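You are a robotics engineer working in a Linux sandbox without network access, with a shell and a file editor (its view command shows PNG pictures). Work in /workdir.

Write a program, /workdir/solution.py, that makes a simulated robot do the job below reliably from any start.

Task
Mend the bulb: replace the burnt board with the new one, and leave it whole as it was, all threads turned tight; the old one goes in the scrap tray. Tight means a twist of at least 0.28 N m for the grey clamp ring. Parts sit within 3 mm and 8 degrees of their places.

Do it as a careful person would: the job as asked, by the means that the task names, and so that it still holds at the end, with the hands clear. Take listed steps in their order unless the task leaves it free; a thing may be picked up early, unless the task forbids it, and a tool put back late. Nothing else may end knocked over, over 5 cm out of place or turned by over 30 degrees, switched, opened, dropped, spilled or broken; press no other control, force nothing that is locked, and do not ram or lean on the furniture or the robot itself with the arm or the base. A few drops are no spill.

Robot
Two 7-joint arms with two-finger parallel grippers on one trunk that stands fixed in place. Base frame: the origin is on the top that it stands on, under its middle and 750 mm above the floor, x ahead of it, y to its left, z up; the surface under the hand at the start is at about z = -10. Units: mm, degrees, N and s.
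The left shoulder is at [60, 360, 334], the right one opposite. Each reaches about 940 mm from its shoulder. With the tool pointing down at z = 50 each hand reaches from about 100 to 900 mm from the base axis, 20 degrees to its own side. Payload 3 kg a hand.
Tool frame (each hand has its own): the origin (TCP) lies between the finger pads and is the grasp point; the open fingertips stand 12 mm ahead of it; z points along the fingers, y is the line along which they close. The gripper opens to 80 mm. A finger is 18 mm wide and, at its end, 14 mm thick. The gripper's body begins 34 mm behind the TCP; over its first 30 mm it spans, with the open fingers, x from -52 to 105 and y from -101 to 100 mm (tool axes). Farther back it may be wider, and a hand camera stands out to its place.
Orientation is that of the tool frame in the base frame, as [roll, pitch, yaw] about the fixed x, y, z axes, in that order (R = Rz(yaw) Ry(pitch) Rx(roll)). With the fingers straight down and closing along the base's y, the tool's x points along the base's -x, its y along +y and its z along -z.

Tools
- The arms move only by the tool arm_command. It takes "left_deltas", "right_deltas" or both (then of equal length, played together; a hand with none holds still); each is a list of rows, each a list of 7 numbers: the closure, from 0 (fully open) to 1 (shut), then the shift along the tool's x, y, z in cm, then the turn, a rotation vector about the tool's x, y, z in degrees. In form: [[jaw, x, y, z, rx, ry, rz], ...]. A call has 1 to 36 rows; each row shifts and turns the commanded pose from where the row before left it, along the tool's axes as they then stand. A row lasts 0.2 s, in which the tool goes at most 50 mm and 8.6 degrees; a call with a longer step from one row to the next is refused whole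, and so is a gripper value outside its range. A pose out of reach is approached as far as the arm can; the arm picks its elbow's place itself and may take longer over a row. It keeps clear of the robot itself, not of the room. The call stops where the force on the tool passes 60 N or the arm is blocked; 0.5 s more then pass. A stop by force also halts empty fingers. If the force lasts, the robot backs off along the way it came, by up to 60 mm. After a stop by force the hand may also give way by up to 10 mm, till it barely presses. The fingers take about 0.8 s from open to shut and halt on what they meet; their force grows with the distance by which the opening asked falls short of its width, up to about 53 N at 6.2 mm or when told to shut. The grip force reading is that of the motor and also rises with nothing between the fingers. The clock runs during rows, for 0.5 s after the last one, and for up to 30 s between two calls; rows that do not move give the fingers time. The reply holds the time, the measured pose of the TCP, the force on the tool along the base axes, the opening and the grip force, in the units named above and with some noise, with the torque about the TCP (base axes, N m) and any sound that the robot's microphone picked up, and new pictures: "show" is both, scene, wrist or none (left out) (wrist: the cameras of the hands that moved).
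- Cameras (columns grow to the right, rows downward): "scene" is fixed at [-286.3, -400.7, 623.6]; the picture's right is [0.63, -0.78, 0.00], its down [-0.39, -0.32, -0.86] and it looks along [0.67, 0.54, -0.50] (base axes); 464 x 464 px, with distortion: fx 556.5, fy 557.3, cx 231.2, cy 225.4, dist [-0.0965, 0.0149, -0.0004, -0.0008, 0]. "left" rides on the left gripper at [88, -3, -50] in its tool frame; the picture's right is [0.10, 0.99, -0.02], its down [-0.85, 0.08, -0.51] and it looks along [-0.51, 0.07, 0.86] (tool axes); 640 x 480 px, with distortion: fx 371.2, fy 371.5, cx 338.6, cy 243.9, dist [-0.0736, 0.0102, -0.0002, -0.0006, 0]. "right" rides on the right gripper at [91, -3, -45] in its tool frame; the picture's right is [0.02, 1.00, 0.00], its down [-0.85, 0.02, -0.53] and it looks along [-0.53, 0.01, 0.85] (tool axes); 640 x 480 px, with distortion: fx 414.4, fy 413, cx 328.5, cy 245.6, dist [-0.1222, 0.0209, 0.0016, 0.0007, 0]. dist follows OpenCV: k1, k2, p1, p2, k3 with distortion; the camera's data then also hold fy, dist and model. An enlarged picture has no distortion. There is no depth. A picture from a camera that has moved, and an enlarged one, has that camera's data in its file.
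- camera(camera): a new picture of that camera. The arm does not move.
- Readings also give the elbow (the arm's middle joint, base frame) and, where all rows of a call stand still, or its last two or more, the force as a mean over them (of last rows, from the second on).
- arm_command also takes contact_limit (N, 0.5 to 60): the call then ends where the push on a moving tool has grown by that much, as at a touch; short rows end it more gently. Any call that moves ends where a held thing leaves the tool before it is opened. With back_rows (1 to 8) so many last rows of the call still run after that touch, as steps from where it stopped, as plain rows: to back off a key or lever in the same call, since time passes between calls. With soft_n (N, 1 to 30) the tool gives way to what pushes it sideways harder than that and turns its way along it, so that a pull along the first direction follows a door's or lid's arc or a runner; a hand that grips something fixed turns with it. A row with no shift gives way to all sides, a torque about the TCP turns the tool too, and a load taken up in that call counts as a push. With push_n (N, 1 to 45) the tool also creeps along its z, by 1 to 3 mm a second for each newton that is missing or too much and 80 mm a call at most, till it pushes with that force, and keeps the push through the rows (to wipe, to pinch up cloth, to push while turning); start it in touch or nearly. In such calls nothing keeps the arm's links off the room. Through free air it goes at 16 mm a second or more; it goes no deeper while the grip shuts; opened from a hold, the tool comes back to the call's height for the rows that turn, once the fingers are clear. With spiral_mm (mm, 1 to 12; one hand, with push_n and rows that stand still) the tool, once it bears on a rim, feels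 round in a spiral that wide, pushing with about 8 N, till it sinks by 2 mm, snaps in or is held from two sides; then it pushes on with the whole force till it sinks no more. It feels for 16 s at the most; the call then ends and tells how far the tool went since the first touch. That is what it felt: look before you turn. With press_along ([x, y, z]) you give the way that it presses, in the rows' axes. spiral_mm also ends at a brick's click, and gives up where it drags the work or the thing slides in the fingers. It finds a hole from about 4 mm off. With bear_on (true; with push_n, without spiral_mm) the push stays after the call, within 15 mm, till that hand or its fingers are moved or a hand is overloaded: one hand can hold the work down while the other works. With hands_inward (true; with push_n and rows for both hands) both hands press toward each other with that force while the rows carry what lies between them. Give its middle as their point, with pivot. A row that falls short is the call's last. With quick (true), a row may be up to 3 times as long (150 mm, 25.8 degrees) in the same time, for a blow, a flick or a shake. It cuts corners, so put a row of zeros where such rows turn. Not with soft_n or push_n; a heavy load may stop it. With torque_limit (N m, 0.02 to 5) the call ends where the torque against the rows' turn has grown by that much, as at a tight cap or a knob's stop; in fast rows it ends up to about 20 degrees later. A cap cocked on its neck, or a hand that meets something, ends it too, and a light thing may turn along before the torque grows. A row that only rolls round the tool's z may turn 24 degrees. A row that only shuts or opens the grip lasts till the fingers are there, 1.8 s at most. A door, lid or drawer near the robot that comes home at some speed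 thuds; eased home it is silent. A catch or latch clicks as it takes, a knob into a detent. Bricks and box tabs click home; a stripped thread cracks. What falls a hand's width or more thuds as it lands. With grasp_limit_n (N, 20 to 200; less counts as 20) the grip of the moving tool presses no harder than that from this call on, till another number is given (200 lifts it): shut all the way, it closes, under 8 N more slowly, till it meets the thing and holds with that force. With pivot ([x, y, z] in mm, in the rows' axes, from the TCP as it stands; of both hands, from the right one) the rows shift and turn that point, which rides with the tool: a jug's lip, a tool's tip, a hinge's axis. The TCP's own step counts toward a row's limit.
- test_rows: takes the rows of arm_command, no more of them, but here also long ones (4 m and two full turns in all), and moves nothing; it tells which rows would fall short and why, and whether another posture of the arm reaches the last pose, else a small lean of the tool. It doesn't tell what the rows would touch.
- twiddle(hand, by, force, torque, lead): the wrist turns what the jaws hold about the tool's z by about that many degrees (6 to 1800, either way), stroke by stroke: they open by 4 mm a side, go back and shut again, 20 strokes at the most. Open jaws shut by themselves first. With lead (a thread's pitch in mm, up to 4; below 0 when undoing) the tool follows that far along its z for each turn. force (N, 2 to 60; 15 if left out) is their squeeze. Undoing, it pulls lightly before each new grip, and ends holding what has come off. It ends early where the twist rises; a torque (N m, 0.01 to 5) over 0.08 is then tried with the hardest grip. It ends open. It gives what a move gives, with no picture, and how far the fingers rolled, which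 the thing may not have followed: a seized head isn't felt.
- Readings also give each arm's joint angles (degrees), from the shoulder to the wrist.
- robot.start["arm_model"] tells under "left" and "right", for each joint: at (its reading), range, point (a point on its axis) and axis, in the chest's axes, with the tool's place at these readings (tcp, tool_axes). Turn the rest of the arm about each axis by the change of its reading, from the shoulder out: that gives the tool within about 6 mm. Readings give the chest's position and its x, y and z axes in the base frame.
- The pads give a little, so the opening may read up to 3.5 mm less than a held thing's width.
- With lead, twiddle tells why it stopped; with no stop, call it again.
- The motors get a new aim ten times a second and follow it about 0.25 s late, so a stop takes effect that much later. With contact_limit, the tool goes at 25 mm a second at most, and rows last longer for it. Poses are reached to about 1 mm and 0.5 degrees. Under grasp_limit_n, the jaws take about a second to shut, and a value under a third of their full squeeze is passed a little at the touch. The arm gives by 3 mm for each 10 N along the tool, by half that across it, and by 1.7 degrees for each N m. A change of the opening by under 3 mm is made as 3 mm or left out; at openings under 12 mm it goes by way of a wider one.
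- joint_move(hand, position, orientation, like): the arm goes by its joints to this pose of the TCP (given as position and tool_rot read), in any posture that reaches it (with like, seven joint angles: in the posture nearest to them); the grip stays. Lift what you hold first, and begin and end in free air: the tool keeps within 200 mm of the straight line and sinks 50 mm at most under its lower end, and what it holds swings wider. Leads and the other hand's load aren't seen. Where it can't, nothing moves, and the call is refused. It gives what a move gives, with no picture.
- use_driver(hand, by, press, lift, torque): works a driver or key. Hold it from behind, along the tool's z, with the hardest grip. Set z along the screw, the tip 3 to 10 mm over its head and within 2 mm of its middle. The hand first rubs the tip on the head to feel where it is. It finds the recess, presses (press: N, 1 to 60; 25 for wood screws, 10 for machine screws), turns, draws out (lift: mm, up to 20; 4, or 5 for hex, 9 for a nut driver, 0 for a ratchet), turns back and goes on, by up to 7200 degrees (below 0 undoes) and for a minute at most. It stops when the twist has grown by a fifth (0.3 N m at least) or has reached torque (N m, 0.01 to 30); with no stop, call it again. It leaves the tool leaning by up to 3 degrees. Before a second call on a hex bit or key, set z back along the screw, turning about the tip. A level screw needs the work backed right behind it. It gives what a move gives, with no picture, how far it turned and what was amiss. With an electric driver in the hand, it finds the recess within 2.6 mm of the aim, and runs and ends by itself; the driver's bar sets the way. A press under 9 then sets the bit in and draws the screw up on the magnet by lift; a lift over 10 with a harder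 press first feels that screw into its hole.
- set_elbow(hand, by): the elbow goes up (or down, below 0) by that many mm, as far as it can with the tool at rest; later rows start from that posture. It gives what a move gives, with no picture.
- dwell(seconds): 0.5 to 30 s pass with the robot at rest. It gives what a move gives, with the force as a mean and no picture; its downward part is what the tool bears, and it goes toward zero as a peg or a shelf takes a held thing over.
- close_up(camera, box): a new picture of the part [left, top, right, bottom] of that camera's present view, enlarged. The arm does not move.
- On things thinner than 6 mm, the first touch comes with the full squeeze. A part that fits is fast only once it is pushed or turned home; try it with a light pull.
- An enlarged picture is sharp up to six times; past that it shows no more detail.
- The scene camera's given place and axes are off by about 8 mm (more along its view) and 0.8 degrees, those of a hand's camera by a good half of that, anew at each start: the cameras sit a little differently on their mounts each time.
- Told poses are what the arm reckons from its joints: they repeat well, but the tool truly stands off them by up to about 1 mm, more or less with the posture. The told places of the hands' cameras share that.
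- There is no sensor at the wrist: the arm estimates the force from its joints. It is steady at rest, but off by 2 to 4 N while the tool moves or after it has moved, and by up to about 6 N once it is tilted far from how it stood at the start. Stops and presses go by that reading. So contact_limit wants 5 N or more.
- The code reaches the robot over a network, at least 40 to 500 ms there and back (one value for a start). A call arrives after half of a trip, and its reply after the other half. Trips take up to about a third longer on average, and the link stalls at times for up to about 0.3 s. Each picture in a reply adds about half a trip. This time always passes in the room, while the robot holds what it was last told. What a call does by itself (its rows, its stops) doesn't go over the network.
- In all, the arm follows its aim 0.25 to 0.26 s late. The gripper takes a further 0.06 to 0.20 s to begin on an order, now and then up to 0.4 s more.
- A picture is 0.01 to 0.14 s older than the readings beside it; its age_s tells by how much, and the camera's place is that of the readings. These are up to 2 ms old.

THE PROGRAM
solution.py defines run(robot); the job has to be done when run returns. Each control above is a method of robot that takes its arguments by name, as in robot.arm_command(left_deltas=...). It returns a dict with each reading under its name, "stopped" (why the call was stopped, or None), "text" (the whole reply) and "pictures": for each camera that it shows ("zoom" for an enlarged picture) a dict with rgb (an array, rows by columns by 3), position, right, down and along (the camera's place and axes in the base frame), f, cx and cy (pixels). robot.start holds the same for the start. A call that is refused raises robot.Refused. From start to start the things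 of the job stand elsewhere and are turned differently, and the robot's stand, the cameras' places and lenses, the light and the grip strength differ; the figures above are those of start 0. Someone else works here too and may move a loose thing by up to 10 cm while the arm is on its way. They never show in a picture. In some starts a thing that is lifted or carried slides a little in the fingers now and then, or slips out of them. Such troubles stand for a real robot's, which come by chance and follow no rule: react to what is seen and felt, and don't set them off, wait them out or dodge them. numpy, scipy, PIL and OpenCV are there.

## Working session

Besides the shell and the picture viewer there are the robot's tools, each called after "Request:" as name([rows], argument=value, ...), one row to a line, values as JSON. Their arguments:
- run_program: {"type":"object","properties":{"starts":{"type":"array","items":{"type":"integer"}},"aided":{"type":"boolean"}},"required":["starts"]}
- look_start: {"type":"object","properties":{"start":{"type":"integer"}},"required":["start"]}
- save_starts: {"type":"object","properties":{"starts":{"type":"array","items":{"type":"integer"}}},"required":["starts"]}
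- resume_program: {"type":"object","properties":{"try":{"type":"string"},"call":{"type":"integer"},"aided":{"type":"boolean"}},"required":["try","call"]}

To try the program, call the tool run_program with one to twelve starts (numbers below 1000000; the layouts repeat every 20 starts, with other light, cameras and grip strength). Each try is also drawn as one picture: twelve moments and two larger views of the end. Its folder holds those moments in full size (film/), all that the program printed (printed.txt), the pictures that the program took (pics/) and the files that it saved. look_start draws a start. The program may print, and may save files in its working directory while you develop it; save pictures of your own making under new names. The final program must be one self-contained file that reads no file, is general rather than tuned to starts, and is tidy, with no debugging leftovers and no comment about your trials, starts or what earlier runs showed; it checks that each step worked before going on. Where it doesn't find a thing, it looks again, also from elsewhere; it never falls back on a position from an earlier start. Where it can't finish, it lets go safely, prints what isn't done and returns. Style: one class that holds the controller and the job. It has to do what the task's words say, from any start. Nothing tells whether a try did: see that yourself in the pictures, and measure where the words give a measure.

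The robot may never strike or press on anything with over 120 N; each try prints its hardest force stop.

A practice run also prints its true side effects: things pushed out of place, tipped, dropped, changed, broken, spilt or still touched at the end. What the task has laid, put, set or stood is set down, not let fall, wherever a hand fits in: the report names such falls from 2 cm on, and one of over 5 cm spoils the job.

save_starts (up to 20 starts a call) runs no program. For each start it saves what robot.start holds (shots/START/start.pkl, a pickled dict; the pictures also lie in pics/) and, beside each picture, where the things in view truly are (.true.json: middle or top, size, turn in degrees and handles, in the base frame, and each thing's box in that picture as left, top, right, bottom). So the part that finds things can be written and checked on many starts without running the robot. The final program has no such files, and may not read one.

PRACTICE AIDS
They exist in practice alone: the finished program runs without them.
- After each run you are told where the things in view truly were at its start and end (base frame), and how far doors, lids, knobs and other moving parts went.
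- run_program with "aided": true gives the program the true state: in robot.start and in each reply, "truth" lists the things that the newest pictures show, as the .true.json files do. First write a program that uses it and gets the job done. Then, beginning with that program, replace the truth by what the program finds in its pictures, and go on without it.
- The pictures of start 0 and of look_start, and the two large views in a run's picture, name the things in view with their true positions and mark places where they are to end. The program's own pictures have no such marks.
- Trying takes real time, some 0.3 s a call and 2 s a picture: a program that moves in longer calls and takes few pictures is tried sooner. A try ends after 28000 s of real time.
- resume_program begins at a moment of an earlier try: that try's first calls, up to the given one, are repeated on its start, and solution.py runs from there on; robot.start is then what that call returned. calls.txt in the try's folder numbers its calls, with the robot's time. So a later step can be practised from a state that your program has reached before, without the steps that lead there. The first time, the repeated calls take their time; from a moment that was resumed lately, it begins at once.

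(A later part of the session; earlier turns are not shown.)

```bash
cd /workdir/dev && head -c 29000 p4_job.py
```

```text
    def find(self, part):
        """Looks for a part around where it was last seen, then all over the bench."""
        for wide in (False, True):
            if wide:
                self.travel(SURVEY[0] * MIRROR[self.hand])
            near = np.r_[part.last_seen[:2], self.table + 30]
            views = self.sweep(SURVEY) if wide else self.look_around(near, 270, 3)
            spots = self.sightings(part, views, near)
            if norm(near[:2] - self.bulb[:2, 3]) < 45:
                spots.insert(1, self.bulb[:3, 3] + [0, 0, 20])
            for spot in spots[:4 if wide else 2]:
                place, quality = self.recognise(part, self.look_around(spot, 165, 3), spot)
                if quality > 0.6:
                    part.place, part.last_seen = place, place[:3, 3]
                    return
        raise RuntimeError(f"the {part.name} is not to be seen")

    def locate(self, part):
        """A part's place, looked for if it is not known."""
        if part.place is None:
            self.find(part)
        return part.place

    def confirm(self, part):
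        """Looks whether a part is still in its place, and sets that more exactly."""
        view = self.look_closely(transform(part.place, part.middle), 1.25 * part.radius + 14)
        place = None
        if part is self.new and slant(part.place) < 30:
            place = self.fit_leds(view, part.place, [8, 8, 2, 3, 3, 30])
        else:
            fits = [self.fit([view], part.tubes, part.place, [4, 4, 0.7, 1, 1, 1, 0], reach=reach) for reach in (1.5, 4)]
            fitted, _, support = max(fits, key=lambda fit: fit[2])
            if support > 0.65:
                place = fitted
        part.place, part.last_seen = place, part.place[:3, 3]
        return place is not None

    def inspect_held(self):
        """Measures how the held part sits in the fingers, as it may have slid."""
        part, tool = self.held, hand_frame(self.measured())
        guess = tool @ self.in_hand
        view = self.look_closely(guess[:3, 3], part.radius + 10)
        if part is self.new and self.width() < part.radius:
            place = self.fit_leds(view, guess, [4, 2, 4, 1, 6, 30], tool[:3, :3])
        else:
            starts = [tool @ frame([x, 0, z], [0, pitch, 0]) @ self.in_hand
                      for x, z, pitch in product((0, -4, 4), (0, 4), (0, -7, 7))]
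            fits = [self.fit([view], part.tubes, start, [3, 1, 3, 0.3, 3, 3, 0], tool[:3, :3], 2.5) for start in starts]
            place, _, support = max(fits, key=lambda fit: fit[2] + 0.06 * (fit is fits[0]))
            place = place if support > 0.6 else None
        if place is not None:
            self.in_hand = inv(tool) @ place
        return place is not None

    # ------------------------------------------------------------------ handling parts

    def off_axis(self, part):
        return norm(transform(self.locate(part), part.middle)[:2] - self.bulb[:2, 3])

    def on_bulb(self, part, height, tolerance):
        """Whether a part stands level on the bulb's axis, its foot about a height over the flange."""
        return (self.off_axis(part) < max(tolerance, 2.2) and slant(part.place) < 3 + tolerance
                and abs(part.place[2, 3] - self.bulb[2, 3] - height * self.size) < tolerance)

    def grasps(self, part):
        """Hand poses that grip a part across its axis, what each costs, and the part's width there.

        The cost grows with the slant that the part would still have when set down again.
        """
        upright = slant(part.place) < 40
        if upright:
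            point, width = [0, 0, part.grip_height], part.grip_width
        else:
            point, width = part.middle * (part.grip_width > part.radius), 2 * part.radius
        axis, skin = part.place[:3, 2], transform(part.place, part.skin)
        yaws = YAWS if abs(axis[2]) > 0.985 else heading(axis) + np.arange(-360, 361, 180)
        poses = np.array([(*transform(part.place, point), yaw, tilt, 0) for yaw in yaws for tilt in range(-30, 61, 5)])
        back = -hand_frame(poses)[:, :3, 2]
        poses[:, :3] += back * np.maximum(((skin - poses[0, :3]) @ back.T).max(0) - 30, 0)[:, None]
        tips = 12 * back[:, 2] + 10 * norm(back[:, :2], axis=1)
        poses[:, 2] = np.maximum(poses[:, 2], max(skin[:, 2].min(), self.table) + tips + 3)
        leaning = np.degrees(np.arctan2(circle(1, 0, poses[:, 3]) @ axis, axis[2]))
        level = wrap(poses[:, 4] - leaning)
        return poses, 1.5 * abs(level - np.clip(level, -30, 50)) + (0.6 if upright else 0.1) * abs(level), width

    def pick_up(self, part, extra_cost=None):
        """Grips a part wherever it lies and lifts it."""
        for _ in range(4):
            before = transform(self.locate(part), part.middle)
            poses, costs, width = self.grasps(part)
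            opening, lift = min(width + 22, 80), 20 + 0.5 * part.height
            if extra_cost is not None:
                costs = costs + extra_cost(poses)
            self.set_jaws(opening)
            pose = self.approach(poses, self.merits(poses, opening, part, lift) - costs, lift)
            if self.confirm(part):
                shift = transform(part.place, part.middle) - before
                if norm(shift) < 6:
                    pose[:3] += shift
                    self.close_on(part, pose, width)
                    return self.lift_off(part)
        raise RuntimeError(f"the {part.name} does not stay where it was seen")

    def close_on(self, part, pose, width):
        """Lowers the open fingers around a part and shuts them."""
        self.drive(pose + (self.aim[2] - pose[2]) * UP)
        touched = self.feel_down(pose, 9, 5) and self.aim[2] > pose[2] + 3
        if not touched:
            self.set_jaws(0, 200 if part is self.ring or width < part.radius else 35)
        if touched or not 0.8 * width - 1 < self.width() < width + 5:
            part.place = None
            raise RuntimeError(f"the fingers did not get hold of the {part.name}")

    def lift_off(self, part):
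        """Draws the gripped part up off whatever it sits on."""
        self.in_hand = inv(hand_frame(self.measured())) @ part.place
        self.in_hand[1, 3] = 0
        self.held, self.held_width, part.place = part, self.width(), None
        self.drive(self.aim + 16 * UP, step=2)
        self.drive(self.aim + 26 * UP, step=9)

    def placings(self, points, yaws, tilts):
        """Hand poses that set the held part down with its foot over these points."""
        poses = np.array([(*point, yaw, tilt, 0) for point, yaw, tilt in product(points, yaws, tilts)], float)
        parts = hand_frame(poses * [0, 0, 0, 1, 1, 1]) @ self.in_hand
        poses[:, :3] -= parts[:, :3, 3]
        poses[:, 2] -= (parts[:, 2, :3] @ self.held.skin.T).min(1)
        return poses

    def level_tilt(self):
        """The hand's tilt at which the held part is upright."""
        return np.degrees(np.arctan2(self.in_hand[0, 2], -self.in_hand[2, 2]))

    def lower(self, pose):
        """Lowers the held part until it rests on something; gives how far above the pose that is."""
        self.drive(pose + (self.aim[2] - pose[2]) * UP)
        self.feel_down(pose + 12 * UP, 9, 5)
        if not self.feel_down(pose - 10 * UP, 6, 1.5):
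            raise RuntimeError(f"nothing takes the weight of the {self.held.name}")
        return self.aim[2] - pose[2]

    def release(self):
        """Opens the fingers and draws them up clear of the part."""
        part, self.held = self.held, None
        part.place = hand_frame(self.measured()) @ self.in_hand
        if slant(part.place) < 50:
            foot = transform(part.place, part.skin)[:, 2].min()
            part.place = frame([*part.place[:2, 3], foot], [0, 0, heading(part.place[:3, 0])])
        self.set_jaws(self.held_width + 20)
        self.drive(self.aim + (22 + 0.5 * part.height) * UP, step=12)

    def park(self):
        """Sets the held part down on a free spot of the table, as nearly upright as the hand can."""
        part = self.held
        spots = self.layer(0)[::4, ::4].reshape(-1, 3)
        aside = norm(spots[:, :2] - self.bulb[:2, 3], axis=1)
        spots = spots[(aside > 115) & (aside < 400) & (self.room(spots + [0, 0, 10]) > part.radius + 20)]
        if not len(spots):
            raise RuntimeError("there is no free spot on the table")
        level = self.level_tilt()
        tilts = [level] if -20 < level < 40 else np.clip(level, [-33, -30, -26, -22], [55, 50, 45, 40])
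        poses = self.placings(spots, YAWS[::3], tilts)
        costs = (0.06 * norm(poses[:, :2] - self.bulb[:2, 3], axis=1) + 0.03 * abs(poses[:, 3] - self.aim[3])
                 + 4 * abs(poses[:, 4] - level))
        for place in (self.dome.place, self.ring.place, self.new.place, self.tray):
            if place is not None:
                costs += 0.2 * np.maximum(135 - norm(poses[:, :2] - place[:2, 3], axis=1), 0)
        self.lower(self.approach(poses, self.merits(poses, 80, part, 30) - costs, 30))
        self.release()
        self.confirm(part)

    def fetch(self, part, most_tilt, extra_cost=None):
        """Gets a part upright into the fingers, first standing it up elsewhere if need be."""
        for _ in range(6):
            self.pick_up(part, extra_cost)
            if abs(self.level_tilt()) < most_tilt and abs(self.held_width - part.grip_width) < 10:
                return
            self.park()
        raise RuntimeError(f"the {part.name} could not be stood upright")

    def set_on_bulb(self, part, rest):
        """Fetches the ring or the dome and sets it on the bulb, its foot about a height over the flange."""
        self.fetch(part, 12)
        foot = [self.bulb[:3, 3] + [0, 0, rest]]
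        poses = self.placings(foot, YAWS, [self.level_tilt()])
        yaw = self.approach(poses, self.merits(poses, 80, part, 42) - 0.05 * abs(poses[:, 3] - self.aim[3]), 42)[3]
        for _ in range(3):
            self.inspect_held()
            pose = self.placings(foot, [yaw], [self.level_tilt()])[0]
            if self.lower(pose) < 3.5:
                self.release()
                if self.confirm(part) and self.on_bulb(part, rest, 3.5):
                    return
                break
            self.drive(pose + 42 * UP, step=9)
        raise RuntimeError(f"the {part.name} does not sit square on the bulb")

    # ------------------------------------------------------------------ the ring's thread

    def reach_for_ring(self, undoing):
        """Puts the open fingers around the ring; gives the yaws at which a stroke begins and ends."""
        poses = np.array([(*self.bulb[:2, 3], self.ring.place[2, 3] + self.ring.grip_height, yaw, 0, 0) for yaw in YAWS])
        merits = self.merits(poses, 72, self.ring, 30) - 0.02 * abs(YAWS - 50 * MIRROR[self.hand][3])
        strokes = [(merits[first:first + span + 1].min() + 1.5 * span, first, first + span)
                   for span in range(3, 13) for first in range(len(YAWS) - span)]
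        self.set_jaws(72)
        for merit, low, high in sorted(strokes, reverse=True)[:120:3]:
            start, end = (poses[low], poses[high]) if undoing else (poses[high], poses[low])
            if np.isfinite(merit) and self.allowed([start + 30 * UP, start, end]):
                self.travel(start + 30 * UP)
                if self.feel_down(start, 9, 5):
                    raise RuntimeError("the fingers do not go around the ring")
                return start[3], end[3]
        raise RuntimeError("there is no room to turn the ring")

    def turn_ring(self, angle, turn, **limits):
        """Turns the gripped ring along its thread; a positive angle undoes it."""
        return self.drive(self.aim + angle * (YAW + UP * THREAD_PITCH / 360), turn=turn, **limits)

    def swing_back(self, yaw):
        self.set_jaws(self.ring.grip_width + 14)
        self.drive(np.array([*self.bulb[:2, 3], self.aim[2], yaw, 0, 0]) - (yaw - self.aim[3]) * YAW,
                   np.array([*self.bulb[:2, 3], self.aim[2], yaw, 0, 0]), turn=22)

    def grip_ring(self, force):
        self.set_jaws(0, force)
        if abs(self.width() - self.ring.grip_width) > 5:
            self.ring.place = None
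            raise RuntimeError("the fingers did not get hold of the ring")

    def unscrew_ring(self):
        """Turns the ring stroke by stroke until it follows a light pull, and lifts it off."""
        start, end = self.reach_for_ring(undoing=True)
        for turned in np.arange(end - start, 1800, end - start):
            self.grip_ring(200)
            self.turn_ring(end - start, 20)
            height, force = self.measured()[2], self.read("contact_force")[2]
            self.drive(self.aim + 3 * UP)
            if self.measured()[2] - height > 1.7 and self.read("contact_force")[2] - force > -5:
                self.ring.place = frame(self.measured()[:3] - [0, 0, self.ring.grip_height])
                return self.lift_off(self.ring)
            self.drive(self.aim - 3 * UP)
            self.swing_back(start)
        raise RuntimeError("the ring does not come off")

    def tighten_ring(self, yaw):
        """Turns the ring home in small steps; gives the twist that it bore, in N m."""
        self.swing_back(yaw)
        self.grip_ring(200)
        slack = self.read("moment")[2]
        for _ in range(14):
            self.turn_ring(-2, 2)
            if self.read("moment")[2] - slack > 2.4 * TIGHT_TORQUE:
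                break
        twist = self.read("moment")[2]
        self.set_jaws(self.ring.grip_width + 14)
        return twist - max(self.read("moment")[2], slack)

    def screw_ring_down(self):
        start, end = self.reach_for_ring(undoing=False)
        lowest = self.bulb[2, 3] + self.ring.grip_height - 0.5
        for turned in np.arange(start - end, 2000, start - end):
            self.grip_ring(28)
            self.drive(self.aim - 0.8 * UP)
            resisted = self.turn_ring(end - start, 12, torque_limit=0.35)
            self.set_jaws(self.ring.grip_width + 14)
            self.drive(self.aim + max(0.8, lowest - self.aim[2]) * UP)
            if (resisted or turned > 1000) and self.tighten_ring(start) > 1.4 * TIGHT_TORQUE:
                self.set_jaws(80)
                return self.drive(self.aim + 33 * UP, step=12)
            self.swing_back(start)
        raise RuntimeError("the ring does not get tight")

    # ------------------------------------------------------------------ the steps of the job

    def survey(self):
        """Checks the camera, finds the bulb, the tray and the new board, and maps all else."""
        self.take_over("left")
        self.drive(REST * MIRROR["left"])
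        self.take_over("right")
        views = []
        for shift in (0, 30):
            views += self.sweep(SURVEY + [-shift, -shift, 2 * shift, 0, 0, 0])
            self.learn_colours(views)
            self.calibrate(views)
            if self.find_bulb(views) and self.find_tray(views):
                break
        else:
            raise RuntimeError("the bulb and the scrap tray are not both to be seen")
        self.make_parts()
        self.carve(views)
        for spot in self.sightings(self.new, views, self.bulb[:3, 3])[:1]:
            self.new.place = frame([*spot[:2], self.table])
        self.chart()
        near = self.look_around(self.bulb[:3, 3] + [0, 0, 20], 200, 3)
        self.calibrate(views + near)
        self.bulb, growth, _ = self.fit(near, np.multiply(HEAD, self.size), self.bulb, [2, 2, 2, 0, 0, 0, 0.02], reach=2)
        self.size *= growth
        spot = self.new.place
        self.make_parts()
        self.new.place = spot
        self.carve(near)
        self.chart()

    def make_parts(self):
        self.dome = self.make_part("dome", DOME, "white", 27, 57)
        self.ring = self.make_part("clamp ring", RING, "grey", 17, 50)
        self.old = self.make_part("burnt board", BOARD, "burnt", 21.5, 11.5)
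        self.new = self.make_part("new board", BOARD, "new", 21.5, 11.5)
        self.dome.place = self.bulb

    def remove_dome(self):
        if self.off_axis(self.dome) < 100:
            self.pick_up(self.dome)
            self.ring.place, self.old.place = self.bulb, self.bulb @ frame([0, 0, SEAT_HEIGHT * self.size])
            self.park()

    def measure_ring(self):
        """Takes the bulb's axis from the ring, now that it is in sight."""
        views = self.look_around(self.bulb[:3, 3] + self.ring.middle, 150, 2, 42)
        place, _, support = self.fit(views, self.ring.tubes, self.bulb, [2, 2, 1, 0, 0, 0, 0.01], reach=2)
        if support < 0.65:
            raise RuntimeError("the clamp ring is not to be seen on the bulb")
        self.bulb = frame([*place[:2, 3], min(place[2, 3], self.bulb[2, 3] + 0.7)])
        self.ring.place, self.old.place = place, self.bulb @ frame([0, 0, SEAT_HEIGHT * self.size])

    def remove_ring(self):
        if self.on_bulb(self.ring, 1.5, 4):
            self.unscrew_ring()
        elif self.off_axis(self.ring) < 100:
            self.pick_up(self.ring)
        if self.held is not None:
            self.park()

    def in_tray(self, point, view):
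        """Whether a view shows the tray's floor all around a point."""
        visible, red = self.sample(view, point + circle(self.old.radius + 5, 0, np.arange(0, 360, 10)), self.masks(view)["red"])
        return visible.sum() > 8 and red[visible].mean() > 0.8

    def scrap_old_board(self):
        part = self.old
        inside = abs(transform(inv(self.tray), transform(self.locate(part), part.middle)))
        if (inside < [*self.tray_half - 12, 24]).all():
            return
        self.pick_up(part)
        for _ in range(3):
            play = np.maximum(self.tray_half - part.radius - 14, 0)
            spots = transform(self.tray, [(x * play[0], y * play[1], 4) for x, y in product((0, -1, 1), repeat=2)])
            level = np.clip(self.level_tilt(), -20, 40)
            poses = self.placings(spots, YAWS, level + np.arange(-30, 31, 5))
            costs = (0.8 * abs(poses[:, 4] - level) + 0.1 * norm(poses[:, :2] - self.tray[:2, 3], axis=1)
                     + 0.03 * abs(poses[:, 3] - self.aim[3]))
            pose = self.approach(poses, self.merits(poses, self.held_width + 20, part, 50) - costs, 50)
            if self.in_tray(np.r_[(hand_frame(pose) @ self.in_hand)[:2, 3], self.table + 4], self.look()):
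                self.lower(pose)
                self.release()
                if self.confirm(part) and self.in_tray(part.place[:3, 3], self.look()):
                    return
                break
            self.find_tray(self.look_around(self.tray[:3, 3], 320, 3))
        raise RuntimeError("the burnt board is not seen in the scrap tray")

    def measure_pins(self):
        views = self.look_around(self.bulb[:3, 3] + [0, 0, 8], 135, 3, 34)
        self.seat = self.find_pins(views)
        if self.seat is None:
            raise RuntimeError("the two pins are not to be seen")

    def over_pins(self, spin, tilt):
        """The yaws that line up with the pins a board held with its holes at a spin to the hand's yaw."""
        return wrap(heading(self.seat[:3, 0]) - spin, 180) + np.array([-180, 0, 180])

    def seating_cost(self, grasps):
        """How awkward it would be to seat the new board after each of these grasps."""
        yaws = wrap(grasps[:, 3] + heading(self.seat[:3, 0]) - heading(self.new.place[:3, 0]), 180)
        poses = grasps.copy()
        poses[:, :3], poses[:, 3] = self.seat[:3, 3] + [0, 0, self.new.grip_height], yaws
        return -np.max([self.merits(poses + half * YAW, 32) for half in (-180, 0, 180)], 0).clip(-30)

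    def seatings(self):
        """The hand poses that put the held board's holes on the pins."""
        tilt = self.level_tilt()
        holes = (hand_frame([0, 0, 0, 0, tilt, 0]) @ self.in_hand)[:3, 0]
        yaw = wrap(heading(self.seat[:3, 0]) - heading(holes), 180)
        return self.placings([self.seat[:3, 3]], yaw + np.array([-180, 0, 180]), [tilt])

    def fit_new_board(self):
        part = self.new
        self.set_jaws(34)
        self.look_around(transform(self.locate(part), part.middle), 170, 1)
        self.confirm(part)
        if self.on_bulb(part, SEAT_HEIGHT, 2):
            return
        self.fetch(part, 23, self.seating_cost)
        poses = self.seatings()
        self.approach(poses, self.merits(poses, 32, part, 24) - 0.03 * abs(poses[:, 3] - self.aim[3]), 24)
        for offset in [(0, 0, 0)] * 2 + list(circle(1.2, 0, [0, 180, 90, 270])):
            if not self.inspect_held():
                break
            poses = self.seatings()
            pose = poses[abs(poses[:, 3] - self.aim[3]).argmin()] + np.r_[offset, 0, 0, 0]
            if self.lower(pose) < 3.2:
                self.release()
                if self.confirm(part) and self.on_bulb(part, SEAT_HEIGHT, 2):
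                    return
                break
            self.drive(pose + 20 * UP, step=6)
        raise RuntimeError("the new board does not sit on its pins")

    def fit_ring(self):
        if not self.on_bulb(self.ring, 2, 4):
            self.set_on_bulb(self.ring, 3.5)
        self.screw_ring_down()
        self.ring.place = self.bulb
        if not (self.confirm(self.ring) and self.on_bulb(self.ring, 0, 2)):
            self.remove_ring()
            raise RuntimeError("the ring got tight before it was home")

    def fit_dome(self):
        if not self.on_bulb(self.dome, 1, 3):
            self.set_on_bulb(self.dome, 1)
        if not self.snapped:
            self.press_dome()
        if not (self.snapped and self.confirm(self.dome) and self.on_bulb(self.dome, 0, 2.5)):
            self.remove_dome()
            raise RuntimeError("the dome did not snap home")

    def press_dome(self):
        """Presses on the middle of the dome with both fingertips until it snaps home."""
        self.set_jaws(13)
        poses = np.array([(*self.bulb[:3, 3] + [0, 0, self.dome.height + 12], yaw, 0, 0) for yaw in YAWS])
        pose = self.approach(poses, self.merits(poses, 13, self.dome, 12) - 0.1 * abs(YAWS - self.aim[3]), 12)
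        unloaded = self.read("contact_force")
        self.feel_down(pose - 3 * UP, 6, 2)
        for _ in range(16):
            force = self.read("contact_force") - unloaded
            if self.snapped or force[2] > 48:
                break
            self.drive(self.aim + [*0.1 * force[:2], -1.5, 0, 0, 0])
        self.drive(self.aim + 35 * UP, step=8)
        self.set_jaws(80)

    def withdraw(self):
        self.travel(SURVEY[2] * MIRROR[self.hand] * [1, 1, 1, 1, 0, 0])

    def let_go(self):
        """After a mishap: sets down what the hand holds, opens the fingers and draws them clear."""
        for action in (self.park, self.set_down_here, self.draw_clear):
            if (self.held is None) == (action == self.draw_clear):
                try:
                    action()
                except (RuntimeError, self.robot.Refused) as trouble:
                    print(f"While letting go: {trouble}")

    def set_down_here(self):
        self.feel_down(self.aim + (self.table - self.aim[2]) * UP)
        self.release()

    def draw_clear(self):
        self.set_jaws(self.width() + 16)
        self.drive(self.aim + np.clip(200 - self.aim[2], 0, 45) * UP, step=10)

    def attempt(self, step):
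        """Does a step, starting it afresh after each mishap; tells whether it got done."""
        for _ in range(6):
            try:
                step()
                return True
            except (RuntimeError, self.robot.Refused) as trouble:
                print(f"Mishap: {trouble}")
                self.let_go()
        return False

    def mend(self):
        steps = [(self.survey, "look over the bench"),
                 (self.remove_dome, "take the dome off"),
                 (self.measure_ring, "find the clamp ring"),
                 (self.remove_ring, "unscrew the clamp ring"),
                 (self.scrap_old_board, "put the burnt board in the scrap tray"),
                 (self.measure_pins, "find the pins"),
                 (self.fit_new_board, "seat the new board"),
                 (self.fit_ring, "screw the clamp ring tight"),
                 (self.fit_dome, "snap the dome on"),
                 (self.withdraw, "take the hand away")]
        for number, (step, _) in enumerate(steps):
            if not self.attempt(step):
                print("Not done: " + "; ".join(words for _, words in steps[number:]))
                return
        print("The bulb is mended and the burnt board is in the scrap tray.")


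def run(robot):
    BulbMender(robot).mend()
```

Request:
run_program(starts=[2], aided=true)

```text
start 2: the program ran to its end; ended at 621 s after 431 calls; force stops 0; side effects: none; picture: runs/019_start2/film.png
truly, at the start (base frame, mm): new board middle [279.0, -21.0, 9.0], turned 95.0 degrees; white bulb dome middle [373.0, 116.0, 104.0], turned -88.0 degrees; scrap tray top [359.0, -54.0, 3.0], turned 91.0 degrees; leaflet middle [545.0, 40.0, 124.0], turned -92.0 degrees; copper armature middle [307.0, 277.0, 57.0], turned -122.0 degrees; spray bottle middle [456.0, -331.0, 134.0], turned -139.0 degrees
truly, at the end (base frame, mm): white bulb dome middle [373.0, 116.0, 104.0], turned -88.0 degrees; burnt board middle [351.0, -53.0, 13.0], turned -81.0 degrees; scrap tray top [359.0, -54.0, 3.0], turned 91.0 degrees; leaflet middle [545.0, 40.0, 124.0], turned -92.0 degrees; scrap tray middle [359.0, -54.0, 11.0], turned 91.0 degrees; copper armature middle [307.0, 277.0, 57.0], turned -122.0 degrees
The bulb is mended and the burnt board is in the scrap tray. real 532 s
```

```bash
cd /workdir/runs/019_start2 && grep -v '^   #' log.txt | cut -c1-260
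```

```text
STEP survey call 0
APPROACH look_around [329.8 101.7 228.8 180.   15.    0. ] 127/400 clear 38 slack 45
APPROACH look_around [343.2 120.1 233.2  20.  -15.    0. ] 127/400 clear 73 slack 47
APPROACH look_around [381.7 130.1 235.6   0.    0.    0. ] 127/400 clear 28 slack 33
BULB [373.4 115.8  79.7] ax[ 0.   0.  57.3] yaw0.0 size 0.995 table -0.3 seat None mount [0.6 6.  6.6] TRUE [373.0, 116.0] [80.0, 127.0] tilt0 yaw-88.0
STEP remove_dome call 45
APPROACH pick_up [373.4 115.8 106.5   0.    0.    0. ] 168/931 clear 43 slack 33
CONFIRM 15 dome [373.4 116.   79.9] ax[ 0.2  0.  57.3] yaw-0.0 was [373.4 115.8  79.7] sup 0.95 TRUE [373.0, 116.0] [80.0, 127.0] tilt0 yaw-88.0
APPROACH park [240.6 140.3  26.9  30.   -0.2   0. ] 589/6902 clear 49 slack 50
LOWER -1.0
CONFIRM 16 dome [240.6 140.6  -1.1] ax[-0.   0.  57.3] yaw30.1 was [240.8 140.4  -1.3] sup 1.00 TRUE [240.0, 141.0] [-1.0, 46.0] tilt0 yaw-57.0
STEP measure_ring call 62
APPROACH look_around [348.3 135.4 177.8 120.    0.    0. ] 115/400 clear 27 slack 100
APPROACH look_around [374.3 128.8 182.4  20.  -15.    0. ] 115/400 clear 51 slack 50
BULB [372.9 115.4  80.4] ax[ 0.   0.  57.3] yaw0.0 size 0.995 table -0.3 seat None mount [0.6 6.  6.6] 
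STEP remove_ring call 68
APPROACH travel [372.9 115.4 127.3 -20.    0.    0. ] 1/1 clear 43 slack 13
APPROACH park [140.  -20.   16.2 150.    0.1   0. ] 356/6851 clear 28 slack 43
LOWER 2.0
CONFIRM 19 clamp ring [140.  -21.2  -0.1] ax[-0.5  0.1 57.3] yaw120.1 was [139.9 -20.8   1.7] sup 0.95 TRUE [139.0, -21.0] [-1.0, 16.0] tilt0 yaw116.0
STEP scrap_old_board call 176
APPROACH pick_up [372.9 115.4 107.3   0.    0.    0. ] 181/931 clear 40 slack 33
CONFIRM 20 burnt board [372.9 115.6  86.1] ax[-0.1 -0.  57.3] yaw-0.0 was [372.9 115.4  86. ] sup 0.99 TRUE [373.0, 116.0] [86.0, 107.0] tilt0 yaw-88.0
APPROACH scrap_old_board [349.3 -52.5  27.4   0.   -9.7   0. ] 147/5733 clear 25 slack 40
LOWER -1.0
CONFIRM 22 burnt board [352.1 -53.7   2.8] ax[-0.3  0.  57.3] yaw-0.0 was [353.6 -52.6   2.5] sup 0.89 TRUE [351.0, -53.0] [3.0, 24.0] tilt0 yaw-81.0
STEP measure_pins call 195
APPROACH look_around [345.  140.6 164.7 120.    0.    0. ] 112/400 clear 31 slack 100
APPROACH look_around [382.9 131.3 171.3  20.  -15.    0. ] 112/400 clear 46 slack 50
APPROACH look_around [390.8 121.2 171.3 -20.  -15.    0. ] 112/400 clear 43 slack 9
BULB [372.9 115.4  80.4] ax[ 0.   0.  57.3] yaw0.0 size 0.995 table -0.3 seat [373.  115.6  86. ] ax[ 0.  -0.  57.3] yaw-87.7 mount [0.6 6.  6.6] 
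STEP fit_new_board call 204
APPROACH look_around [300.9  -7.3 117.9   0.    0.    0. ] 137/400 clear 65 slack 34
CONFIRM 28 new board [279.6 -21.2  -1.6] ax[-0.  -0.  57.3] yaw-85.4 was [280.  -20.   -0.5] sup 0.89 TRUE [279.0, -21.0] [-1.0, 20.0] tilt0 yaw95.0
APPROACH pick_up [279.6 -21.2  19.8   0.    0.    0. ] 292/931 clear 59 slack 33
CONFIRM 29 new board [279.8 -20.9  -1. ] ax[ 0.   0.1 57.3] yaw94.6 was [279.6 -21.2  -1.6] sup 0.89 TRUE [279.0, -21.0] [-1.0, 20.0] tilt0 yaw95.0
APPROACH fit_new_board [373.  115.6 107.5  -2.2   0.1   0. ] 1/3 clear 22 slack 31
HELD 30 new board True [ 0.2  0.1 21.2] ax[ -0.6  -0.1 -57.3] yaw-96.1 was [-0.   0.  21.5] ax[  0.1   0.2 -57.3] yaw85.5 world [373.2 115.7 110.3] ax[ 0.5 -0.3 57.3] yaw-86.0 sup 0.89 TRUE [373.0, 116.0] [110.0, 131.0] tilt0 yaw94.0
LOWER 0.8
CONFIRM 31 new board [373.2 116.7  86.1] ax[-0.   0.  57.3] yaw-87.7 was [373.  116.5  86.6] sup 0.89 TRUE [372.0, 117.0] [86.0, 107.0] tilt0 yaw92.0
STEP fit_ring call 227
APPROACH pick_up [139.9 -21.1  16.8 200.    0.    0. ] 166/931 clear 30 slack 37
CONFIRM 32 clamp ring [139.8 -20.7  -0.7] ax[-0.4 -0.2 57.3] yaw120.1 was [140.  -21.2  -0.1] sup 0.95 TRUE [139.0, -21.0] [-1.0, 16.0] tilt0 yaw116.0
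APPROACH set_on_bulb [373.  115.4 100.7  10.   -0.4   0. ] 9/49 clear 24 slack 43
HELD 33 clamp ring True [ 0.1 -0.  21.6] ax[  0.2   0.  -57.3] yaw-100.0 was [ 0.2  0.  17.3] ax[ -0.4   0.1 -57.3] yaw-100.0 world [373.  114.8 120.9] ax[-0.7  0.  57.3] yaw-70.2 sup 0.98 TRUE [373.0, 115.0] [120.0, 137.0] tilt1 yaw-69.0
LOWER 1.4
CONFIRM 34 clamp ring [372.5 115.8  84.5] ax[ 0.2  0.2 57.3] yaw-70.1 was [373.2 115.6  85.3] sup 0.91 TRUE [373.0, 116.0] [83.0, 100.0] tilt0 yaw-69.0
APPROACH travel [372.9 115.4 131.4  30.    0.    0. ] 1/1 clear 20 slack 63
TWIST 0.24
TWIST 0.84
CONFIRM 35 clamp ring [372.9 115.6  80.9] ax[-0.1 -0.  57.3] yaw0.0 was [372.9 115.4  80.4] sup 0.91 TRUE [373.0, 116.0] [80.0, 97.0] tilt0 yaw143.0
STEP fit_dome call 392
APPROACH pick_up [240.6 140.6  25.7  40.    0.    0. ] 227/931 clear 46 slack 60
CONFIRM 36 dome [240.7 140.9  -0.7] ax[-0.1 -0.  57.3] yaw30.1 was [240.6 140.6  -1.1] sup 1.00 TRUE [240.0, 141.0] [-1.0, 46.0] tilt0 yaw-57.0
APPROACH set_on_bulb [372.1 115.2 108.2  10.    0.3   0. ] 10/49 clear 24 slack 43
HELD 37 dome True [-3.8  0.6 29.2] ax[  1.8   0.1 -57.3] yaw-169.5 was [-0.9  0.  26.8] ax[  0.3   0.  -57.3] yaw-169.6 world [375.1 116.1 120.3] ax[-1.7 -0.2 57.3] yaw-0.3 sup 0.84 TRUE [372.0, 115.0] [122.0, 170.0] tilt0 yaw-88.0
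LOWER 14.0
HELD 38 dome True [-1.3  0.1 26.5] ax[  0.9   0.1 -57.3] yaw-169.5 was [-3.8  0.6 29.2] ax[  1.8   0.1 -57.3] yaw-169.5 world [369.9 114.6 126. ] ax[ 1.1  0.  57.3] yaw-0.3 sup 0.89 TRUE [370.0, 115.0] [125.0, 174.0] tilt1 yaw-88.0
LOWER 1.2
CONFIRM 39 dome [373.7 115.9  81.9] ax[ 0.2  0.1 57.3] yaw-0.3 was [372.5 115.3  82.6] sup 0.98 TRUE [373.0, 116.0] [81.0, 129.0] tilt0 yaw-88.0
APPROACH press_dome [372.9 115.4 138.9  10.    0.    0. ] 12/49 clear 31 slack 43
CONFIRM 40 dome [373.2 115.9  80.5] ax[ 0.6  0.2 57.3] yaw-0.3 was [373.7 115.9  81.9] sup 0.98 TRUE [373.0, 116.0] [80.0, 127.0] tilt0 yaw-88.0
STEP withdraw call 429
APPROACH travel [340.  30. 350.   0.   0.   0.] 1/1 clear 105 slack 36
The bulb is mended and the burnt board is in the scrap tray.
```

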